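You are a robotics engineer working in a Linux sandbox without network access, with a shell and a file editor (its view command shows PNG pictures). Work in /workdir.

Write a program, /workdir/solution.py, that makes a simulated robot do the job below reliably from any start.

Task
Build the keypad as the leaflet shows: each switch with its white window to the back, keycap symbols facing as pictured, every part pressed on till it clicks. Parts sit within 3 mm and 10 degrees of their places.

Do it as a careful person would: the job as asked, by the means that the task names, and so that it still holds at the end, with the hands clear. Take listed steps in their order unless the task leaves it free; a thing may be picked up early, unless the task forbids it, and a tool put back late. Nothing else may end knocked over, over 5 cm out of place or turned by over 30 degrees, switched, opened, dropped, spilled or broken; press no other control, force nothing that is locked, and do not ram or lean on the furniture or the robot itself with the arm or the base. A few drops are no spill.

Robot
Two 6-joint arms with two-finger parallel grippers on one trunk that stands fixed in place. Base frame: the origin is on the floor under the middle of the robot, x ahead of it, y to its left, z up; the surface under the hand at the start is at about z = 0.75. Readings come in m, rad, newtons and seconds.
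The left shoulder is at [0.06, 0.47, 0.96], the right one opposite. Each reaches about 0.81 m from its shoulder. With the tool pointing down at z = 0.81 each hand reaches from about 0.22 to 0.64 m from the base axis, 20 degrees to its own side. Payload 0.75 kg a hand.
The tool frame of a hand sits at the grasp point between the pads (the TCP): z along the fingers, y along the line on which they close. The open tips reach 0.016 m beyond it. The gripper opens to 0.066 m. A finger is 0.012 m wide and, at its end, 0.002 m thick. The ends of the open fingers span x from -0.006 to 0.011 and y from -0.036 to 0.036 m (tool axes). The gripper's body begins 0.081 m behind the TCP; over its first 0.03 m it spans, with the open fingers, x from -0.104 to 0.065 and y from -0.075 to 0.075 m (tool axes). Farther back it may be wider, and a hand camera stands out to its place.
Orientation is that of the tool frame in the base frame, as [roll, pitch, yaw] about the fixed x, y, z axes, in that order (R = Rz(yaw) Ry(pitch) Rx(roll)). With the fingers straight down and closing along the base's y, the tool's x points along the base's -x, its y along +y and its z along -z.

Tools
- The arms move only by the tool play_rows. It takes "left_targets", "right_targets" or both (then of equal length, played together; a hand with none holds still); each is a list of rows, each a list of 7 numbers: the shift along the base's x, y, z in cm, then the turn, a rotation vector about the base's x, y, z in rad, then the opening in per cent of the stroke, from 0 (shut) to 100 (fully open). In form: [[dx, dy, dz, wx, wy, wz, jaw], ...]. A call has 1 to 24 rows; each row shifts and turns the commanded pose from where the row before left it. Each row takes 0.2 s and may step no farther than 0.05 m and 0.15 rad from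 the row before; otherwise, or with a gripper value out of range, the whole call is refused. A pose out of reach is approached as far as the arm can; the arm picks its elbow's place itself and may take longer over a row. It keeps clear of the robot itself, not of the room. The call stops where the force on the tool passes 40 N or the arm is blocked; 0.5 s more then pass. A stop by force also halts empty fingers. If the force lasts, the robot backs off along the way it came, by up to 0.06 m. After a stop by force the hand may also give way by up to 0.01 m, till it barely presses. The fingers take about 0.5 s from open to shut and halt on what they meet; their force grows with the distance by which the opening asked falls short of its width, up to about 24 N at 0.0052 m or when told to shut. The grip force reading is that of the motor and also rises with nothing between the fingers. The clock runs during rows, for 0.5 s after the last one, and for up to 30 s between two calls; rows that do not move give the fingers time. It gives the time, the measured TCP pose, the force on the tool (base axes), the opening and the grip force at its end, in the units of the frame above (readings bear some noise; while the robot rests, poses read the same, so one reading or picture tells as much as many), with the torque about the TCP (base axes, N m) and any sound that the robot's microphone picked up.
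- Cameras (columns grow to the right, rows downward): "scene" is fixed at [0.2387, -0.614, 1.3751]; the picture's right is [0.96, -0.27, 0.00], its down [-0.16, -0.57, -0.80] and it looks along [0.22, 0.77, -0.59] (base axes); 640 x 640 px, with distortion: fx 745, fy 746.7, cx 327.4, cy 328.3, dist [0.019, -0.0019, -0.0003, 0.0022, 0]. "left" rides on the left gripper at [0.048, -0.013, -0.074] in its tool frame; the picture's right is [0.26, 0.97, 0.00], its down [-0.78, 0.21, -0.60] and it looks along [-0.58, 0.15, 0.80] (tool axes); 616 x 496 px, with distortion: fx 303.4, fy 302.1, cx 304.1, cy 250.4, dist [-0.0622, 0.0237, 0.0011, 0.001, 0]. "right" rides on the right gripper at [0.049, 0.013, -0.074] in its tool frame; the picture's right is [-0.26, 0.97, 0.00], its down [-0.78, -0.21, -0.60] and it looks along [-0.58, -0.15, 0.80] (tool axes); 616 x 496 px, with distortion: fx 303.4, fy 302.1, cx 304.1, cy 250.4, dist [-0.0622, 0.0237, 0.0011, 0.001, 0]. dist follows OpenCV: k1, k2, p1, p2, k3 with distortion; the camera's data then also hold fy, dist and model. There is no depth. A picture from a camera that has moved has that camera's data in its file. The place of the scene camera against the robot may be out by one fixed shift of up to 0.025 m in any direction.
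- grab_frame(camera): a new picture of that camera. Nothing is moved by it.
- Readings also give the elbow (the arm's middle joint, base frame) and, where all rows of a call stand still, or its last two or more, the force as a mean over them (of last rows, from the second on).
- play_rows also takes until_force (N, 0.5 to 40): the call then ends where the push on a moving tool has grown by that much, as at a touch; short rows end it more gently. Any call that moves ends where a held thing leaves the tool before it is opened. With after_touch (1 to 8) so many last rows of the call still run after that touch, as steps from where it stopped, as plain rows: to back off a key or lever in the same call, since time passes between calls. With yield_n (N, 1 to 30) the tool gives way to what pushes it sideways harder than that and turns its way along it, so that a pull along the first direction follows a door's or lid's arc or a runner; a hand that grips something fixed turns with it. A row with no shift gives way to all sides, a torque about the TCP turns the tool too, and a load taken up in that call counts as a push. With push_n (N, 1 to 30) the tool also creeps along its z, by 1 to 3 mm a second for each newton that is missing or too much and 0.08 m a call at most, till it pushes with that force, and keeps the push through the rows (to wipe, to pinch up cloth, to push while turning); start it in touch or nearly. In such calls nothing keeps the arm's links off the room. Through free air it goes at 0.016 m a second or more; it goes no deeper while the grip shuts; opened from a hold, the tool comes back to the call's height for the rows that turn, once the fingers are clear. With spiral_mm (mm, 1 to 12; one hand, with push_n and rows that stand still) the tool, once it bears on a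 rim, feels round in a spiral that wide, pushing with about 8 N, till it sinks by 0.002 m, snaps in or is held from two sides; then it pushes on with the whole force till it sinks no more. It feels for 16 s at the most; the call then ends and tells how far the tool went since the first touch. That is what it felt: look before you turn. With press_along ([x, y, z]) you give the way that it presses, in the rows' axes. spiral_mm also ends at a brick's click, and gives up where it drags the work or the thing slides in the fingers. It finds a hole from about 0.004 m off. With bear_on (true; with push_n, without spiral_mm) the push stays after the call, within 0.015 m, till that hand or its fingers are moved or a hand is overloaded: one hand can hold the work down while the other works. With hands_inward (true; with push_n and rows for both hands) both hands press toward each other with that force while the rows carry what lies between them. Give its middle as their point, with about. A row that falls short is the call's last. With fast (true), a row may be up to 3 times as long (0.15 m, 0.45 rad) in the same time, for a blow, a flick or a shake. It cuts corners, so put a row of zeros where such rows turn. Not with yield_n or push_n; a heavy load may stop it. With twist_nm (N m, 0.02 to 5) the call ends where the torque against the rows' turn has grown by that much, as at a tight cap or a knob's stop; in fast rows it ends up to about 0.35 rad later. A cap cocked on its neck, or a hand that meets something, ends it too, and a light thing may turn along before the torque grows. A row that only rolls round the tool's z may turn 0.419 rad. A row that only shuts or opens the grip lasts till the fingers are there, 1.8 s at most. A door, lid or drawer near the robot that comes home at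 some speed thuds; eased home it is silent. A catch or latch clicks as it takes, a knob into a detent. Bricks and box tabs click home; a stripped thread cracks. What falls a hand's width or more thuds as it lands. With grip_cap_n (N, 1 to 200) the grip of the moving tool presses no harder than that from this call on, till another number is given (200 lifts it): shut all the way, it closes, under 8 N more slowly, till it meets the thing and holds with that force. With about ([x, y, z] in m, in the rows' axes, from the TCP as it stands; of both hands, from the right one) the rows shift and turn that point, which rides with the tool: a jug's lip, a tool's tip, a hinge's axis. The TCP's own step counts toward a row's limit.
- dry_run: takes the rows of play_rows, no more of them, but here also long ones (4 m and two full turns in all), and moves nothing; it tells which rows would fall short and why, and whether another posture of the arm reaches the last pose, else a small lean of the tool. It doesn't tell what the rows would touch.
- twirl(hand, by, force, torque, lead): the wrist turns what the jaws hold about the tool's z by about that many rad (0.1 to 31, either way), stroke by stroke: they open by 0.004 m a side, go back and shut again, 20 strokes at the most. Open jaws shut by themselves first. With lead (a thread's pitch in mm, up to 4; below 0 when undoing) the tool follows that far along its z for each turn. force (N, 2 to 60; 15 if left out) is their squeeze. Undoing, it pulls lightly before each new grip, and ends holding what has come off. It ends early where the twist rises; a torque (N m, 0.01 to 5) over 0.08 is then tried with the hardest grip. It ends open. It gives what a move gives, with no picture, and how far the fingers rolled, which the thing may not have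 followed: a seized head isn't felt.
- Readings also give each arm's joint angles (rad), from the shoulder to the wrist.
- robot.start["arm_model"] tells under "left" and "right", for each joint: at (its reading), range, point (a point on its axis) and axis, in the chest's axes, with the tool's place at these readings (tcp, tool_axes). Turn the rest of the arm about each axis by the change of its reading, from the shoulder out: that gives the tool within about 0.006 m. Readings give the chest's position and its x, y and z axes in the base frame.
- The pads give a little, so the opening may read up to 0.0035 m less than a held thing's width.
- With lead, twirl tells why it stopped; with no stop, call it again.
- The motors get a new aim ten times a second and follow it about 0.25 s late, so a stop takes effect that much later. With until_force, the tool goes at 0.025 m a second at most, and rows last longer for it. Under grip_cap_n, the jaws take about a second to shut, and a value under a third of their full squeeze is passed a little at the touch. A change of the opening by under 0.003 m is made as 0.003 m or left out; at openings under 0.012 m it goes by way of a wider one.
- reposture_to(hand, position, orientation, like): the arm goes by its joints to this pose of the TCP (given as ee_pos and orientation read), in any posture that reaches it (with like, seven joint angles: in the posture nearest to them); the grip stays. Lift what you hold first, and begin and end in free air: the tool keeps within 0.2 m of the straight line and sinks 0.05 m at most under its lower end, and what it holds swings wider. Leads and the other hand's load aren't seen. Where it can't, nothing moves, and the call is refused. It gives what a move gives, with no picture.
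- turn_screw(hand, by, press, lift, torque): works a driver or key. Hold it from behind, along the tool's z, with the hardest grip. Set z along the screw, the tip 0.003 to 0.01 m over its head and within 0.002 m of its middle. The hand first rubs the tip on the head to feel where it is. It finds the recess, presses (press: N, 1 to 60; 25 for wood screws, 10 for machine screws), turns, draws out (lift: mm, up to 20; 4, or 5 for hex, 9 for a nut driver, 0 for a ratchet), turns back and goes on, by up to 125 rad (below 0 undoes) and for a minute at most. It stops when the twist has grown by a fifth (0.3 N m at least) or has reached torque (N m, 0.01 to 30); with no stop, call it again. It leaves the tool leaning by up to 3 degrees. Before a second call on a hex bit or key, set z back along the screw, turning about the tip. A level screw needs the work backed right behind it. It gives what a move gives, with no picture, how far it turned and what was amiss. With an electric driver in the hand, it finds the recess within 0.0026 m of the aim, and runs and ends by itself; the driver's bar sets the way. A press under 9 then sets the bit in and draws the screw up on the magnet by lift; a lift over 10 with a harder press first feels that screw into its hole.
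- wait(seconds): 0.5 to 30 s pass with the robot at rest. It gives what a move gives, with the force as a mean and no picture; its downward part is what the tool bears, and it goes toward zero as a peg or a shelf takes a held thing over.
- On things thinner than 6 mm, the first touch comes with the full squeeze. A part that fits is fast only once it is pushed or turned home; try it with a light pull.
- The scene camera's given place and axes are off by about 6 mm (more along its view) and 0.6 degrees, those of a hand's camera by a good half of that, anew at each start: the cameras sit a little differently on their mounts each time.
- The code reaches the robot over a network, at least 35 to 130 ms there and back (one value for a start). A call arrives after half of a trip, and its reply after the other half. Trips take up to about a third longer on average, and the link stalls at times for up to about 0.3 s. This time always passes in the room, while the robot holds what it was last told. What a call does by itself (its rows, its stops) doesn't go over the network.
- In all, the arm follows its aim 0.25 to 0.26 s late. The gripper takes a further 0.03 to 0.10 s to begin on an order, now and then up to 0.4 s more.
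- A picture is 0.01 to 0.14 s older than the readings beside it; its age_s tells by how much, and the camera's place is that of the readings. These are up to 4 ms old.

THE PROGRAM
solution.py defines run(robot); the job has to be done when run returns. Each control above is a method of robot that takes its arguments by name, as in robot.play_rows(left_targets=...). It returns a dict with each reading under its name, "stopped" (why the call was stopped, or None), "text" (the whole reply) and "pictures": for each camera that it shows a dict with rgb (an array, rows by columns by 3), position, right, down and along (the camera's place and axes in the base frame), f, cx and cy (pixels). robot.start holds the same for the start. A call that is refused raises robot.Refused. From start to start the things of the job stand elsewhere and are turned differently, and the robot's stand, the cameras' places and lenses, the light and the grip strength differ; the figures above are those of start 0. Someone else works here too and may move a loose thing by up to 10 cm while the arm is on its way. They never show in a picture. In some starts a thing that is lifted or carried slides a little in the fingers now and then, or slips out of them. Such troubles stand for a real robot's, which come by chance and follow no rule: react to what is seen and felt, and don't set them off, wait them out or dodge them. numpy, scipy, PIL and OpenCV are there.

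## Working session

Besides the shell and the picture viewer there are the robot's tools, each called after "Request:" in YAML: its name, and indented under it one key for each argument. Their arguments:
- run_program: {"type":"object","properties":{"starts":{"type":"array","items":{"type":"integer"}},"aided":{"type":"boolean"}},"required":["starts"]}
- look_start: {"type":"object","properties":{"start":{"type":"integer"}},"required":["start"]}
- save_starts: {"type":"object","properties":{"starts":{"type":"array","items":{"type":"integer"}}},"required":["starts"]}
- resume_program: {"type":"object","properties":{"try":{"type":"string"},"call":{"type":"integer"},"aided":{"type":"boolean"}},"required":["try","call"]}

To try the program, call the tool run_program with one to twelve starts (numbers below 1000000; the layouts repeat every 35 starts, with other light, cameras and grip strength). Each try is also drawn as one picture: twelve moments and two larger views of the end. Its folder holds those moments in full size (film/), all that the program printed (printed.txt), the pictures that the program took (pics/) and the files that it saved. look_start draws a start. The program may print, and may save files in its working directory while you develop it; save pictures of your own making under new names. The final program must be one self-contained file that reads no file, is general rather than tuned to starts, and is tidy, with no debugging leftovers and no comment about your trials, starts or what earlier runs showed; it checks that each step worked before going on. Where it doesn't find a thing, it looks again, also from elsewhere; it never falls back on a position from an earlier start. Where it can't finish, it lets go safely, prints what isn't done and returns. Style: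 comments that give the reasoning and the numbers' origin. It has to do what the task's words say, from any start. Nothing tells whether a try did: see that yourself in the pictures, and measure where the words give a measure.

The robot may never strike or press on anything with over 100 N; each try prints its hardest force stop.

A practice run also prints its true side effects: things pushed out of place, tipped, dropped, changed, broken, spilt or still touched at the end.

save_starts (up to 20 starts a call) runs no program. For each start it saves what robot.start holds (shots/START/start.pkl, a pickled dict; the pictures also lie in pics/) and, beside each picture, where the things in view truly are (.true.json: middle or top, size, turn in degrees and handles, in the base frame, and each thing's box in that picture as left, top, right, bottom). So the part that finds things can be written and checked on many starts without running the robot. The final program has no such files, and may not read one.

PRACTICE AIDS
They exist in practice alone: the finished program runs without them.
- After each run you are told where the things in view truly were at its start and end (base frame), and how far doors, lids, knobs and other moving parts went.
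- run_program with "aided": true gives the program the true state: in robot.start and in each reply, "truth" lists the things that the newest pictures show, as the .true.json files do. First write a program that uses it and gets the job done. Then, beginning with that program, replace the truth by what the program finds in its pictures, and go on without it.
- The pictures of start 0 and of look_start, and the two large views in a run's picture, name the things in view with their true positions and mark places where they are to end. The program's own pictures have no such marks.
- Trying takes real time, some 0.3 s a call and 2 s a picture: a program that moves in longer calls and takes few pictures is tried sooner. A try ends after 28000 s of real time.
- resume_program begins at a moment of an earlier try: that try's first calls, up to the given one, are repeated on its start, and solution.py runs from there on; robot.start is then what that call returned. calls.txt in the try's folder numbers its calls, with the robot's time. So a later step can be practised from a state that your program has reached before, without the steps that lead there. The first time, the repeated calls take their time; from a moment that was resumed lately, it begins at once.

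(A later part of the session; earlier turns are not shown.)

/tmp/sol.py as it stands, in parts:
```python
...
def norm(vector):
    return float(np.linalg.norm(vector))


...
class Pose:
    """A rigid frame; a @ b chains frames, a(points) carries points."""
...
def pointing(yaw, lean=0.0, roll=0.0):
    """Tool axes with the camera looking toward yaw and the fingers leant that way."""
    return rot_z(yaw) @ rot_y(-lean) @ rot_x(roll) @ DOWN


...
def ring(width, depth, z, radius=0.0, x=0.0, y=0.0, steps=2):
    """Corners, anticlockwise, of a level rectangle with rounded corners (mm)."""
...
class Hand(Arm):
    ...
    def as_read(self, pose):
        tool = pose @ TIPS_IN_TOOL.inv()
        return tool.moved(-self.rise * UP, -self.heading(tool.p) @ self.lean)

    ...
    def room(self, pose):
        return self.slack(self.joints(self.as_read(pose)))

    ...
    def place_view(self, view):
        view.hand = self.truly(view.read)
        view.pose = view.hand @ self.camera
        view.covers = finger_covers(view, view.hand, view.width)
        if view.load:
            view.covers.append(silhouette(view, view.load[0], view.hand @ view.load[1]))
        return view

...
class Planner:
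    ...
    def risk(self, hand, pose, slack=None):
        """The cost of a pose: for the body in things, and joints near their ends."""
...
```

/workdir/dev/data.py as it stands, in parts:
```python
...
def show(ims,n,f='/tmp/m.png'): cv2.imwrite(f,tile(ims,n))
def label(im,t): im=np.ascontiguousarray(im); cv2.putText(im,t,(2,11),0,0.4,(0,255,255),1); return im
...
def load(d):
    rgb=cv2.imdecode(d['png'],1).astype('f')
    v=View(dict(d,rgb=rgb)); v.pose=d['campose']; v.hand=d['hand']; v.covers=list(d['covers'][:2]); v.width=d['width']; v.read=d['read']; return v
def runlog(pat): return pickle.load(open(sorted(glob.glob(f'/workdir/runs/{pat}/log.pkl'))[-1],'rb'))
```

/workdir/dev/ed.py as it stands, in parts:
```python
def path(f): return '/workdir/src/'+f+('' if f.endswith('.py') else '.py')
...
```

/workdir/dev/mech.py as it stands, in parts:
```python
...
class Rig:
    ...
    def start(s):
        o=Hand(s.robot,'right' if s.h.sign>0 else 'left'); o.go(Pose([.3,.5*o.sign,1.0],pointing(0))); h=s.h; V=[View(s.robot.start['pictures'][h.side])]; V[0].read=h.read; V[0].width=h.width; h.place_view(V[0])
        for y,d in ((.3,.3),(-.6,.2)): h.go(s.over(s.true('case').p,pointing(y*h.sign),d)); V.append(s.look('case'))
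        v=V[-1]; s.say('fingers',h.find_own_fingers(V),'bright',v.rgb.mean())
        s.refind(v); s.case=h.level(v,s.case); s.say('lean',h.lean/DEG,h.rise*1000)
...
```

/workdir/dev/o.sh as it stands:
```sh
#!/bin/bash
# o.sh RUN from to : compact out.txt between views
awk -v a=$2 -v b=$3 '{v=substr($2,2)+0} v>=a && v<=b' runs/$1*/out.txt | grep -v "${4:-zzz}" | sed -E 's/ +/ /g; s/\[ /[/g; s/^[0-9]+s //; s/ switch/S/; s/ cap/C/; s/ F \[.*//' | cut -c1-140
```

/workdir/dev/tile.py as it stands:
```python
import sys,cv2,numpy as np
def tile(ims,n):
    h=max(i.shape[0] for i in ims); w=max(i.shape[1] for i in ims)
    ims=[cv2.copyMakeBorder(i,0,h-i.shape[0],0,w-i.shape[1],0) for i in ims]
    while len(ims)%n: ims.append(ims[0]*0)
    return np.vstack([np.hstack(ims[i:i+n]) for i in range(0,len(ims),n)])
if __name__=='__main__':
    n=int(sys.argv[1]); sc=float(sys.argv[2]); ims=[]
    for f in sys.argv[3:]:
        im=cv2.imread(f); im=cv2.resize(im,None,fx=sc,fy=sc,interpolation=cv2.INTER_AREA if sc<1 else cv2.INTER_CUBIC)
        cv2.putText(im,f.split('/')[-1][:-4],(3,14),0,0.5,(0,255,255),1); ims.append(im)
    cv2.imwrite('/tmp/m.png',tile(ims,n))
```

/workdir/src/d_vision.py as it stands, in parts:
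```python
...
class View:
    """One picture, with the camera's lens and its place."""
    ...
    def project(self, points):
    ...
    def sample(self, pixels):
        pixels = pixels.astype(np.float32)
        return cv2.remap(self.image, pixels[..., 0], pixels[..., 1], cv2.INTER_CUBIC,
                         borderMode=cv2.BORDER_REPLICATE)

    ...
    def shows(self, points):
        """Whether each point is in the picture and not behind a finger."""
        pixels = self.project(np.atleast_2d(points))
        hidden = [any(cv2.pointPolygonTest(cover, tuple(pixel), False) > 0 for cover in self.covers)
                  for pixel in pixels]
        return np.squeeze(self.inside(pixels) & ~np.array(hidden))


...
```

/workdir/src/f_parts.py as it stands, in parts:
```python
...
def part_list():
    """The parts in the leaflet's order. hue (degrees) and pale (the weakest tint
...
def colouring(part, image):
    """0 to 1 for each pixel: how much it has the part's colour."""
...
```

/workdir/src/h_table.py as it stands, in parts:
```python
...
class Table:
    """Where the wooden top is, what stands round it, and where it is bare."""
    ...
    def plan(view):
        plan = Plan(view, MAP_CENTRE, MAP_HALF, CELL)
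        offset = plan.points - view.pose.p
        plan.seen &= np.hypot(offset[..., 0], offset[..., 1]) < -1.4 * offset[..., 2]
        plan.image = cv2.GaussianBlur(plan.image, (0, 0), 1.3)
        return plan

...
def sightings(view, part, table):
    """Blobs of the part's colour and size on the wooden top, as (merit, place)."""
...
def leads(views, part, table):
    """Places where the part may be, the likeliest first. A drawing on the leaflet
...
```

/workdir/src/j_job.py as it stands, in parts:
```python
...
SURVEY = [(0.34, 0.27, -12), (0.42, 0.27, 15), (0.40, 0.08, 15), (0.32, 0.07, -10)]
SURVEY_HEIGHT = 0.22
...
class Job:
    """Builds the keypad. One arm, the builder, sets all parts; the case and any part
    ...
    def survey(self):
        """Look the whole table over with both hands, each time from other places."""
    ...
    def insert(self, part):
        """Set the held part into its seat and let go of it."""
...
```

```bash
cd /workdir && bash dev/o.sh 032_start70 118 130; grep -n -B14 -A2 "SETBACK" runs/032_start70/trace.txt | awk 'NR>=18 && NR<=35 || NR>=55 && NR<=72' | sed -E 's/ +/ /g; s/\[ /[/g' | cut -c1-150; python dev/ov.py 032_start70 4 110 120 122 124 126 128 70 145 164
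```

```text
v118 spot knob 1.45 [516.7 219.2 762.2] y3 T0 ERR [3.7 2.2 -4.8] y-78 T0
v119 track knob 1.44 [516. 218. 763.6] y3 T0 ERR [3. 1. -3.4] y-78 T0
v120 track knob 1.39 [515.5 217.8 764.4] y-5 T1 ERR [2.5 0.8 -2.6] y-86 T0
v120 gripped knob 20.5 [-0.6 0.3 -0.4]
v121 in hand knob 1.47 [0.8 0.2 -4.3] [-0.1 0. ]
v121 track case 0.6 [509.2 380.5 771.2] y16 T0 ERR [1.2 1.5 -0.8] y-1 T0
v121 gauge [2. -2.7 62.2] [0.4 -0.3 -0.2] TRUE [2. -2.2 64. ] y107 T0
v122 in hand knob 1.43 [1. 0.2 -4.6] [-0. -0.4]
v122 track case 0.6 [508.8 380.3 771.5] y16 T1 ERR [0.8 1.3 -0.5] y-1 T0
v122 gauge [1. -1. 31.] [0.1 -1.9 0.1] TRUE [1.4 -1. 32. ] y107 T0
v122 landed [-1.1 0.7 -0.4] [-9.4 0.7 4.6]
v122 landed [-0. 1.2 -2.8] [-1.5 0.1 2.8]
v123 in hand knob 1.42 [1.1 0.3 -4.8] [-0.2 -1.7]
v123 track case 0.62 [508.1 381.1 771.6] y17 T1 ERR [0.1 1.1 -0.4] y-1 T0
v123 gauge [-0.1 0.2 17.5] [-0.2 -2.2 -0.6] TRUE [-0.3 -0. 18. ] y106 T1
v123 press 14 [2.5 0.2 13.3] [542.2 392.2 772.9] []
v123 press 19 [-5.4 0.5 21.1] [542.2 392.5 772. ] []
v123 press 24 [-1.3 1.1 29.7] [542.3 392.5 771.9] []
v123 press 29 [-11.9 1.7 36.4] [542.4 392.6 771.8] []
v124 in hand knob 1.45 [-0.2 0.5 -7.9] [-0.1 0.3]
v124 track case 0.64 [505.7 381.8 771.2] y18 T1 ERR [0.7 1.8 -0.8] y-1 T0
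v124 gauge [2. -1.3 29.8] [0.5 3.1 -0.8] TRUE [0.7 -1. 32. ] y105 T2
v125 in hand knob 1.47 [0.3 0.3 -8.4] [0. 0.6]
v125 track case 0.62 [505.4 381.2 771.5] y18 T1 ERR [0.4 1.2 -0.5] y-1 T0
v125 gauge [1.5 0.2 24.2] [-0.6 -0.4 0.4] TRUE [1. -0. 25.] y106 T1
v125 landed [0.7 0.1 1.2] [2.6 -0.5 2.8]
v125 landed [-2.7 -0.8 -0.7] [-4.1 0. 3.5]
v125 landed [-1.8 -0.3 -0.8] [-4.5 -0.9 2.2]
v125 landed [0.7 1. -1. ] [-4.6 0.8 2.3]
v125 landed [0.8 -0.7 -1.1] [-1.2 -0.6 2.5]
v126 in hand knob 1.41 [0.4 0.4 -8.9] [0.3 1. ]
v126 track case 0.63 [505.5 381.4 771. ] y18 T0 ERR [0.5 1.4 -1. ] y-1 T0
v126 gauge [0.7 -0.5 19.3] [-1. 1.4 0.1] TRUE [-0.3 -0.7 21. ] y106 T1
v126 press 14 [-4.8 1.3 16.4] [539.5 393.3 771.7] []
v126 press 19 [-5.7 0.1 21.9] [539.5 393.3 771.6] []
v126 press 24 [-5.9 1. 29.9] [539.6 393.4 771.5] []
v126 press 29 [-11.9 3. 37.1] [539.6 393.5 771.5] []
v127 in hand knob 1.36 [0.7 0.2 -9.3] [0.1 -0. ]
v127 track case 0.63 [504.5 381.5 771.2] y18 T1 ERR [0.5 1.5 -0.8] y-1 T0
v127 gauge [0.7 -0.4 25.6] [-0.4 -2. -0.3] TRUE [1. -0. 26.] y105 T1
v127 landed [1.9 0. 1.7] [1.6 -0.1 4. ]
v127 landed [-0.4 1. -0.2] [-7.1 2.3 2.8]
v127 landed [-1.3 0.8 -0.4] [-4.2 0.5 2.5]
v127 landed [-0.3 0.3 -2.1] [6. -0.9 0.2]
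v128 in hand knob 1.38 [0.6 0.3 -9.2] [0. -0.6]
v128 track case 0.68 [503.7 381.9 771.4] y18 T1 ERR [0.7 1.9 -0.6] y-1 T0
v128 gauge [0.3 0.1 17.3] [-0.4 -1. 0.2] TRUE [0.1 0.3 19. ] y106 T1
v128 press 14 [-0.1 0.1 17.4] [536.6 393.9 772.1] []
v128 press 19 [-0.5 0.4 24.9] [536.7 393.9 771.9] []
v128 press 24 [-6.1 1.2 33.2] [536.8 394. 771.9] []
v128 SETBACK stopped in row 4 (left hand): the force on the tool passed its limit at 40 N (the readings are from after the stop); the comman
v129 set down knob [-0.9 0.5 1.3] [-5. 4.6 12.2] 0.29
v130 spot case 0.77 [500.7 381.9 773. ] y19 T1 ERR [1.7 0.9 1. ] y-1 T0
v130 ferry case 0.5 left y-161/l-0 -> [380. 110. 750.] y-0/l-0
345- # l 6 [0.8 0.1 47.5] -> [448.6 310. 859.5] F [-1. 0.3 -5.8] w 10.0 aim-q [0.3 -30.2 -24.2 1.8 9.1 -5.4] 
346- # l 6 [20.5 74.7 9.9] -> [470.6 381.4 874.6] F [-2.8 0.3 -2.7] w 65.8 aim-q [-4.1 -22.3 -7.1 2.2 -0.1 -3.5] 
347-408s v67 spot case 0.7 [510.6 380. 772.6] y16 T1 ERR [1.6 1. 0.6] y-1 T0
348- # l 6 [-38.8 -72.5 5.8] -> [435. 309. 881.4] F [3.6 -2.1 -1.3] w 65.8 aim-q [1.4 -22. -3.2 -3.3 7.8 6.4] 
349-411s v68 spot green cap 1.74 [455.5 312.4 755.6] y-67 T180 ERR [2.5 1.4 0.6] y-44 T180
350-411s v68 ferry green cap 8.1 left y-114/l-35 -> [420. 170. 750.] y30/l50
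351- # l 16 [5.3 -27.3 -102.6] -> [448.5 292.3 789.5] F [-0.5 0.7 2.3] w 44.8 aim-q [4.2 -7.1 -1.9 -2.5 3.7 5.2] 
352-417s v69 track green cap 1.85 [458. 309. 757.1] y47 T180 ERR [5. -2. 2.1] y70 T180
353- # l 3 [8.9 12.4 -22.1] -> [455.5 302.1 768. ] F [-1.2 0.6 3.1] w 44.8 aim-q [-5.7 -8.3 -2.7 -2.5 -0.6 3.6] 
354-418s v70 track green cap 1.87 [457.9 309.2 756.4] y-73 T180 ERR [4.9 -1.8 1.4] y-50 T180
355- # l 3 [2.1 5.5 -8.7] -> [457.7 303.8 764.6] F [-2.8 -1. 9.8] w 32.2 aim-q [-14.4 -3. 3.7 -0.3 -14.1 1.9] 
356- # l 4 [1.2 4.7 -6.5] -> [460.2 304.1 763.8] F [-2.7 -5.8 18.2] w 31.4 aim-q [-15.4 2.8 0.4 6.9 -6. 1.1] 
357- # l 4 [-1.3 4.4 -5.9] -> [460.5 304.5 763.6] F [-8.4 -2.4 24.3] w 31.6 aim-q [-13.4 2.9 0.3 7.9 -3.9 -6. ] 
358- # l 2 [0. 0. 0.] -> [460.1 307.4 755. ] F [-1.9 1.5 0.2] w 0.0 aim-q [4.1 -24.8 -1.2 -4.2 13.6 1.8] stopped in row 1 (left hand): the force on th
359:423s v70 SETBACK stopped in row 1 (left hand): the force on the tool passed its limit at 40 N (the readings are from after the stop); the commande
360- # l 1 [0. 0. 0.] -> [460.1 307.4 755. ] F [-0.3 1.4 0.6] w 0.0 aim-q [0. -20. -8. 0. 2. 0.] 
361- # l 2 [0. 0. 0.] -> [460.1 307.4 755. ] F [-1. 0.5 0.3] w 8.0 aim-q [0. -20. -8. 0. 2. 0.] 
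--
646-770s v127 landed [-1.3 0.8 -0.4] [-4.2 0.5 2.5]
647- # l 12 [0.7 -0.2 0. ] -> [539.2 392.7 779.7] F [6. -0.9 0.2] w 20.5 aim-q [0.3 -6.6 -10.8 4.6 5.7 -7.1] 
648-773s v127 landed [-0.3 0.3 -2.1] [6. -0.9 0.2]
649-773s v128 in hand knob 1.38 [0.6 0.3 -9.2] [0. -0.6]
650-773s v128 track case 0.68 [503.7 381.9 771.4] y18 T1 ERR [0.7 1.9 -0.6] y-1 T0
651-773s v128 gauge [0.3 0.1 17.3] [-0.4 -1. 0.2] TRUE [0.1 0.3 19. ] y106 T1 F [6. -0.9 0.2]
652- # l 4 [-11.6 2. -26. ] -> [536.6 393.9 772.1] F [-0.1 0.1 17.4] w 20.5 aim-q [1.5 24.2 2.8 5.2 1.3 -6.1] 
653-775s v128 press 14 [-0.1 0.1 17.4] [536.6 393.9 772.1] []
654- # l 4 [-4.3 0.7 -8.9] -> [536.7 393.9 771.9] F [-0.5 0.4 24.9] w 20.5 aim-q [1.5 40.6 6.4 5.2 1.4 -6.1] 
655-776s v128 press 19 [-0.5 0.4 24.9] [536.7 393.9 771.9] []
656- # l 4 [-4.6 0.8 -8.9] -> [536.8 394. 771.9] F [-6.1 1.2 33.2] w 20.5 aim-q [2. 57.2 11.2 4.6 -0.1 -5.3] 
657-778s v128 press 24 [-6.1 1.2 33.2] [536.8 394. 771.9] []
658- # l 4 [-4.8 0.8 -8.8] -> [536.7 393.7 772.2] F [0.5 -0.1 3.2] w 20.5 aim-q [1.7 72.9 18.8 3.3 -6.9 -6.7] stopped in row 4 (left hand): the force 
659:780s v128 SETBACK stopped in row 4 (left hand): the force on the tool passed its limit at 40 N (the readings are from after the stop); the command
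660- # l 1 [0. 0. 0.] -> [536.7 393.7 772.2] F [-1.9 -0.4 1.3] w 20.5 aim-q [0. -20. -8. 0. 2. 0.] 
661- # l 4 [1.8 -0.3 30.7] -> [533.6 394.5 791.3] F [-1.1 -0.2 -6.2] w 20.5 aim-q [0. -37.7 -19.2 2.1 6.7 -1.9] 
--
778- # l 12 [-0.2 0.2 -0. ] -> [339. 114.4 781.3] F [2.9 -2.8 4.1] w 20.5 aim-q [0.9 -7.7 -6. -3.1 3.3 3.4] 
```

```bash
cd /workdir && for r in 031_start47 031_start58 032_start55 032_start59 032_start71 032_start70; do echo == $r; tac runs/$r/out.txt | awk '/gripped knob/{print;exit} {print}' | tac | grep -E "press|in hand|inspect|gauge" | tail -n 8 | sed -E 's/ +/ /g; s/\[ /[/g; s/^[0-9]+s //; s/ F \[.*//' | cut -c1-90; done; grep -h "snap" runs/03[12]*/out.txt | awk '{print $4}' | sort | uniq -c
```

```text
== 031_start47
v97 gauge [0.8 4.2 64.7] [-0. 0.7 -0. ] TRUE [-0.5 4.4 66. ] y104 T2
v98 in hand knob 1.62 [-0.5 0.2 -4.2] [-0.3 1.4]
v98 gauge [-2.1 -0.3 28.3] [0.8 -1. -0.2] TRUE [-2.8 -0.5 29. ] y104 T3
v99 in hand knob 1.08 [-0.2 0.1 -4.6] [-0.4 1.8]
v99 gauge [-0.3 -0.4 18.5] [0.3 -0.9 0.1] TRUE [-1.3 -0.5 19. ] y104 T3
v99 press 14 [0.2 -2. 13.2] [303.3 176.8 776.8] []
v99 press 19 [-0.5 -0.8 17.9] [303.5 176.9 775.5] ['heard: snap']
v100 inspect knob 1.12 [0.8 0.1 -2.1] [-1.1 2.1 -0.6] TRUE [0.8 0. 10. ] y106 T0
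== 031_start58
v87 in hand knob 0.79 [0.8 0.2 -2.1] [-0.4 0.7]
v87 gauge [6.5 0.5 21.9] [-0.6 1.8 0.6] TRUE [4. -0.4 22. ] y0 T2
v88 in hand knob 0.82 [0.8 0.2 -2.1] [-0.3 0.9]
v88 gauge [-0. 0.1 18.2] [-0.2 1.6 -0.2] TRUE [-2. -0.2 20. ] y0 T1
v89 in hand knob 0.81 [0.7 0.3 -2. ] [-0.1 0.9]
v89 gauge [0.1 0.1 17.9] [-0.1 1.3 -0.3] TRUE [-1. -0.2 20. ] y0 T0
v89 press 14 [-2.2 2.3 13.7] [272.4 -12.7 777. ] ['heard: snap']
v90 inspect knob 0.99 [0.8 -0. -2.6] [1.2 1.7 0.4] TRUE [0. 0.4 10. ] y1 T0
== 032_start55
v203 in hand knob 1.29 [-0.9 0.1 -3.1] [0.7 2.6]
v203 gauge [-0.7 3.2 59.6] [0.1 -2.9 0.9] TRUE [-0.1 2.3 61. ] y101 T1
v204 in hand knob 1.25 [-0.9 0.1 -3. ] [0.8 2.6]
v204 gauge [-1.4 0.6 28.8] [-0.3 0.3 -0.2] TRUE [0. -0.7 30. ] y99 T2
v205 in hand knob 1.21 [-0.8 0.1 -3. ] [0.5 2.8]
v205 gauge [0. 1. 18.6] [-0.1 -0.4 -0.2] TRUE [1. 0.3 20. ] y100 T2
v205 press 14 [-0.4 2.3 15.2] [303.6 110.9 778. ] ['heard: snap']
v206 inspect knob 0.96 [-0.4 0. -1.8] [0.2 -2.5 0.8] TRUE [0. -0.4 10. ] y100 T0
== 032_start59
v79 in hand knob 0.86 [-1. -0.4 -5.2] [0.3 -0.7]
v79 gauge [1.5 -1.7 28.7] [-0.6 3. -0.3] TRUE [2.2 -2.2 30. ] y33 T3
v80 in hand knob 0.88 [-0.8 -0.3 -5.5] [0.3 -1.7]
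v80 gauge [0.2 -1.7 27.2] [-0.5 1. 0.1] TRUE [0.8 -1.8 29. ] y34 T1
v81 in hand knob 0.84 [-0.7 -0.2 -5.7] [0.2 -1.1]
v81 gauge [0.6 -0.1 18.8] [-0. 0.3 0.2] TRUE [1.2 -0.5 20. ] y34 T0
v81 press 14 [-0.9 -3.8 15.4] [270.3 -94.5 773.6] ['heard: snap']
v82 inspect knob 1.11 [-0.6 0.2 -2.3] [1.5 3.3 -1.3] TRUE [-0.6 -0.5 10. ] y32 T0
== 032_start71
v96 in hand knob 1.64 [-0.1 0.3 -2.2] [-0.3 1.8]
v96 gauge [-2.5 -1.3 62.5] [0.7 2.5 0.4] TRUE [-4. -1.1 64. ] y-163 T0
v97 in hand knob 1.51 [-0.1 0.2 -2.2] [0. 1.5]
v97 gauge [3.2 -0.4 26.1] [0.3 -1.2 -0.3] TRUE [2. -0.3 28. ] y-164 T3
v98 in hand knob 1.03 [0.1 0.3 -2.5] [-0.3 2.1]
v98 gauge [0.2 0. 17.5] [0.1 0.1 -0.2] TRUE [0. -0.3 19. ] y-164 T2
v98 press 14 [-1.3 1.3 15.5] [305.9 82. 777.7] ['heard: snap']
v99 inspect knob 1.09 [0.6 0.1 -2. ] [0.3 2.2 0.2] TRUE [-0. -0.6 10. ] y-164 T0
== 032_start70
v164 gauge [-3.1 2.3 30.4] [0.1 2. -0. ] TRUE [-2.1 2.8 31. ] y-78 T1
v165 in hand knob 0.85 [0.9 0.1 -4.4] [-0.1 -2.3]
v165 gauge [0.2 -0.2 18.6] [-0.9 1.8 0.7] TRUE [0.3 0.1 19. ] y-77 T1
v165 press 14 [-1.2 0.9 14.4] [331. 127.2 775.5] []
v165 press 19 [-1.1 1.3 16.8] [330.1 127.4 772.6] []
v165 press 24 [0.5 0. 24.4] [330.2 127.4 772.6] []
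v165 press 29 [-0.6 1.4 32.5] [330.2 127.4 772.5] ['heard: snap']
v166 inspect knob 1.02 [0. 0.1 -0.7] [-0.9 2.2 -0.1] TRUE [0.5 -0.3 10. ] y-74 T0
     39 14
      1 19
      1 29
```

```bash
cd /workdir && python dev/ov.py 032_start70 4 100 69 70 120 123
```

```text
(no output)
```

View /tmp/m.png

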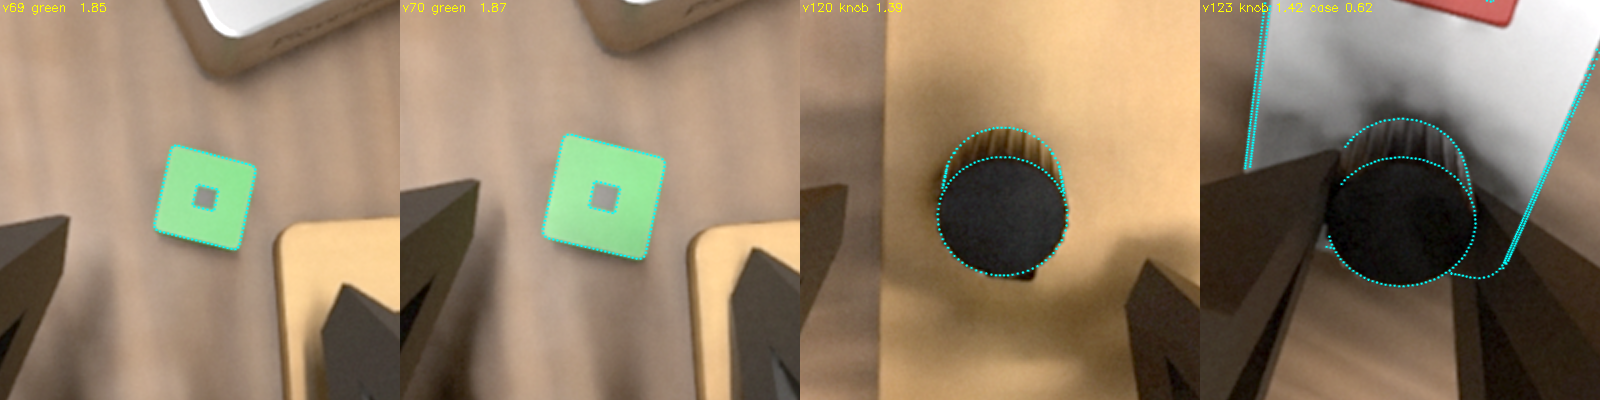

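```bash
cd /workdir && cat dev/map.py; python dev/ov.py 032_start55 4 0 0 1 2 3 4 5 6 7; python -c "
import cv2; im=cv2.imread('/tmp/m.png'); cv2.imwrite('/tmp/m.png',cv2.resize(im,None,fx=.8,fy=.8,interpolation=cv2.INTER_AREA))"
```

```text
import sys; sys.path.insert(0,'/workdir/dev')
from data import *
ims=[]
for pat in sys.argv[1:]:
    L=runlog(pat); d=[d for d in L if 'table' in d][1]; t=d['table']
    im=np.zeros(t['top'].shape+(3,),'uint8'); im[...,0]=np.clip(t['around']*900,0,255); im[t['top']]=(40,40,200); im[t['bare']]=(90,160,90)
    for n,x in d['truth'].items():
        if any(k in n for k in('switch','cap','knob','case')) and 'rack' not in n: cv2.circle(im,(int((x['centre'][1]+.43)/.002),int((x['centre'][0]+.04)/.002)),3,(255,255,255),-1)
    ims.append(label(im[70:400][::-1,::-1],pat))
show(ims,4)
```

View /tmp/m.png

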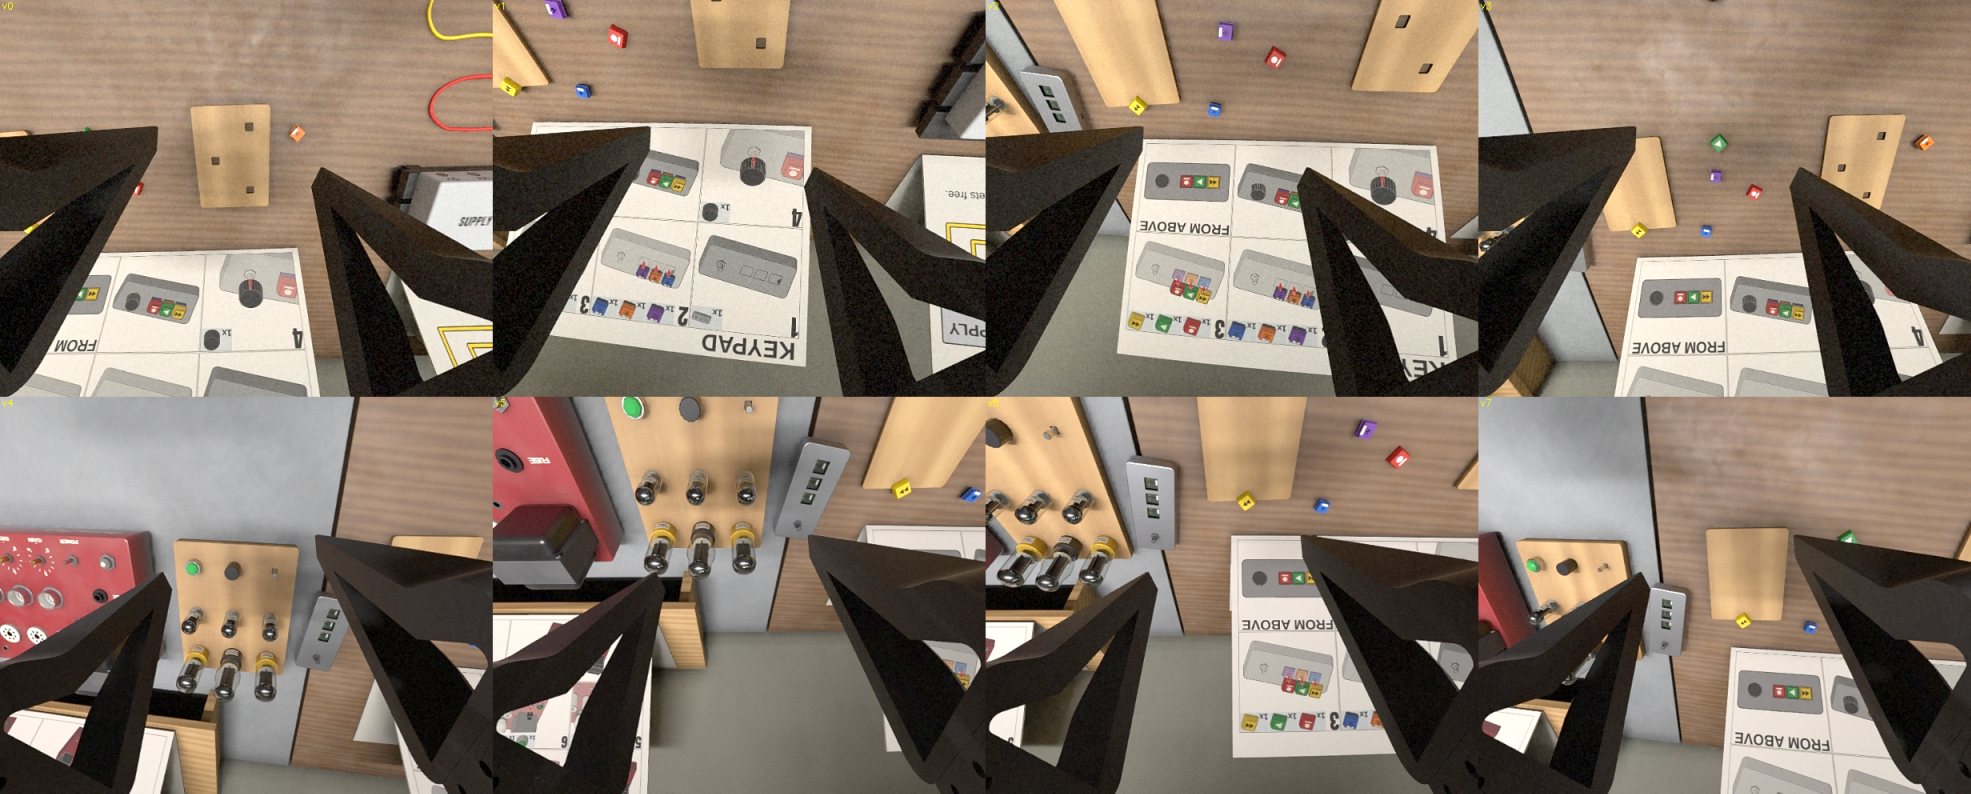

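```bash
cd /workdir && cat > dev/cov.py <<'EOF'
import sys; sys.path.insert(0,'/workdir/dev')
from data import *
from j_job import *
class R: start=pickle.load(open('/workdir/shots/0/start.pkl','rb'))
j=Job(R); S=eval(sys.argv[1]) if len(sys.argv)>1 else SURVEY
xs=np.arange(.68,.11,-.03); ys=np.arange(.5,-.36,-.03); cnt=np.zeros((len(xs),len(ys)),int)
for h in j.hands:
    for x,y,l in S:
        p=Pose([x,y*h.sign,TABLE+SURVEY_HEIGHT],pointing(-15*DEG*h.sign,l*DEG))
        if h.sign>0: print((x,y,l),'slack %.2f risk %.1f'%(h.room(p),j.plan.risk(h,p)),end='; ')
        v=View(R.start['pictures'][h.side]); v.read=h.as_read(p); v.width=.066; v.load=None; h.place_view(v)
        for i,x in enumerate(xs):
            for k,y in enumerate(ys): cnt[i,k]+=v.shows(np.array([x,y,.76])+ring(24,24,0)*MM).all()
print()
for x,r in zip(xs,cnt): print('%.2f'%x,''.join(str(c) if c else '.' for c in r))
EOF
python dev/cov.py; python dev/cov.py "[(0.34,0.29,-12),(0.43,0.28,18),(0.42,0.08,18),(0.35,0.12,0),(0.28,0.10,-18)]"
cat > dev/ld.py <<'EOF'
"""ld.py RUNS: rank and merit of the true lead for every part in the first survey."""
import sys; sys.path.insert(0,'/workdir/dev')
from data import *
from j_job import *
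for pat in sys.argv[1:]:
  for f in sorted(glob.glob(f'/workdir/runs/{pat}/log.pkl')):
    L=pickle.load(open(f,'rb')); n=min(i for i,d in enumerate(L) if 'table' in d)+1; V=[]
    for d in L[:n]:
        v=load(d); v.image*=[e['gains'] for e in L if e['side']==d['side']][-1]/d['gains']; V.append(v)
    t=Table(V); T=L[n]['truth']; o=[]
    for p in part_list():
        if p.name not in T: o.append(p.name+' unseen'); continue
        l=leads(V,p,t); e=[norm((x-T[p.name]['centre'])[:2]) for x in l]; k=next((i for i,x in enumerate(e) if x<.03),-1)
        if k or p.name=='knob': o.append(f"{p.name} rank {k} {np.round(leads.last[:4],2).tolist()} z{T[p.name]['centre'][2]}")
        if k<0: o.append(str([[round(m,2) for m,q in sightings(v,p,t) if norm((q-T[p.name]['centre'])[:2])<.03] if v.shows(np.array(T[p.name]['centre'])) else '-' for v in V]))
    print(f.split('/')[-2],*o)
EOF
python dev/ld.py '03[012]*' '02[789]*'
```

```text
(0.34, 0.27, -12) slack 0.61 risk 0.0; (0.42, 0.27, 15) slack 0.80 risk 0.0; (0.4, 0.08, 15) slack 0.78 risk 0.0; (0.32, 0.07, -10) slack 0.45 risk 0.0; 
0.68 .1122222233445544444454332222
0.65 12122332233444344444444332233
0.62 11222333223444344443434322333
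0.59 11123333334432334443234433333
0.56 11113333334432445644234433333
0.53 11112333444554456655345544333
0.50 11212333444544466664445444333
0.47 11222233344544446654444443332
0.44 11122333334344445544444433333
0.41 11111222322233334433333223322
0.38 11112222222111111111111122222
0.35 11112222222112222222221122222
0.32 11111222222333333233333322222
0.29 11111222222333332233333222222
0.26 11111122222333332233333222222
0.23 ......1111112222222222111111.
0.20 .............................
0.17 .............................
0.14 .............................
0.11 .............................
(0.34, 0.29, -12) slack 0.62 risk 0.0; (0.43, 0.28, 18) slack 0.77 risk 0.0; (0.42, 0.08, 18) slack 0.77 risk 0.0; (0.35, 0.12, 0) slack 0.70 risk 0.0; (0.28, 0.1, -18) slack 0.43 risk 0.0; 
0.68 11222333444555566666555444333
0.65 11322333444554466664445445333
0.62 11133333455543456664345554333
0.59 21123344555544557865435554443
0.56 22222334456655678876556664433
0.53 12233333456655577775556654333
0.50 12223333356555557765555653333
0.47 .1223334336555556555555643433
0.44 21223333445555554455555444333
0.41 12212222222333321122333222222
0.38 12223222222233333333332222222
0.35 11223332222244443244443222233
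0.32 11222333333334442244433333333
0.29 1122222222222221..12222222222
0.26 11122222222233322223332222222
0.23 ...11111111122222222221111111
0.20 ...11111111112222222221111111
0.17 ....1111111112222222211111111
0.14 .............................
0.11 .............................
031_start47 knob rank 2 [0.59, 0.05, 0.03] z0.758
031_start58 knob rank 0 [0.6, 0.56, 0.04] z0.758
032_start55 knob rank -1 [0.64, 0.3] z0.758 ['-', '-', '-', '-', '-', '-', '-', '-']
032_start59 knob rank 2 [0.56, 0.36, 0.27] z0.758
032_start70 knob rank -1 [0.67, 0.3, 0.09, 0.03] z0.767 [[], [np.float64(0.09)], [np.float64(0.07)], '-', '-', '-', [], '-']
032_start71 knob rank 1 [0.6, 0.39, 0.27] z0.767
027_start47 purple switch rank 1 [0.49, 0.12] z0.759 knob rank 2 [0.6, 0.04, 0.03] z0.758
027_start58 knob rank 0 [0.6, 0.55] z0.758
029_start39 knob rank -1 [0.52, 0.15, 0.13, 0.05] z0.758 ['-', '-', [np.float64(0.16)], [], '-', '-', '-', '-']
029_start42 knob rank 0 [0.64, 0.63, 0.1] z0.758
029_start47 knob rank 2 [0.58, 0.05, 0.03] z0.758
029_start58 knob rank 0 [0.63, 0.56, 0.04] z0.758
```

```bash
cd /workdir && cat > /tmp/t.py <<'EOF'
import sys; sys.path.insert(0,'/workdir/dev')
from data import *
from j_job import *
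ims=[]; K=part_list()[-1]
for run in ['031_start47','029_start39','032_start59','032_start70','032_start71','029_start42']:
    L=runlog(run); T=L[9]['truth']; c=np.array(T['knob']['centre']); n=0
    for d in L[:8]:
        v=load(d); v.image*=[e['gains'] for e in L if e['side']==d['side']][-1]/d['gains']
        if v.shows(c) and n<3:
            n+=1; u=v.project(c); px=(u+np.stack(np.meshgrid(*[np.arange(-40,40,.5)]*2),-1)); im=v.sample(px)
            m=colouring(K,cv2.GaussianBlur(im,(0,0),1.6))
            ims.append(label(np.hstack([np.clip(im[...,::-1]*255/np.percentile(im,99.5),0,255),np.repeat(m[...,None]*255,3,2)]).astype('uint8'),run[-7:]))
show(ims,5)
EOF
python /tmp/t.py
```

```text
(no output)
```

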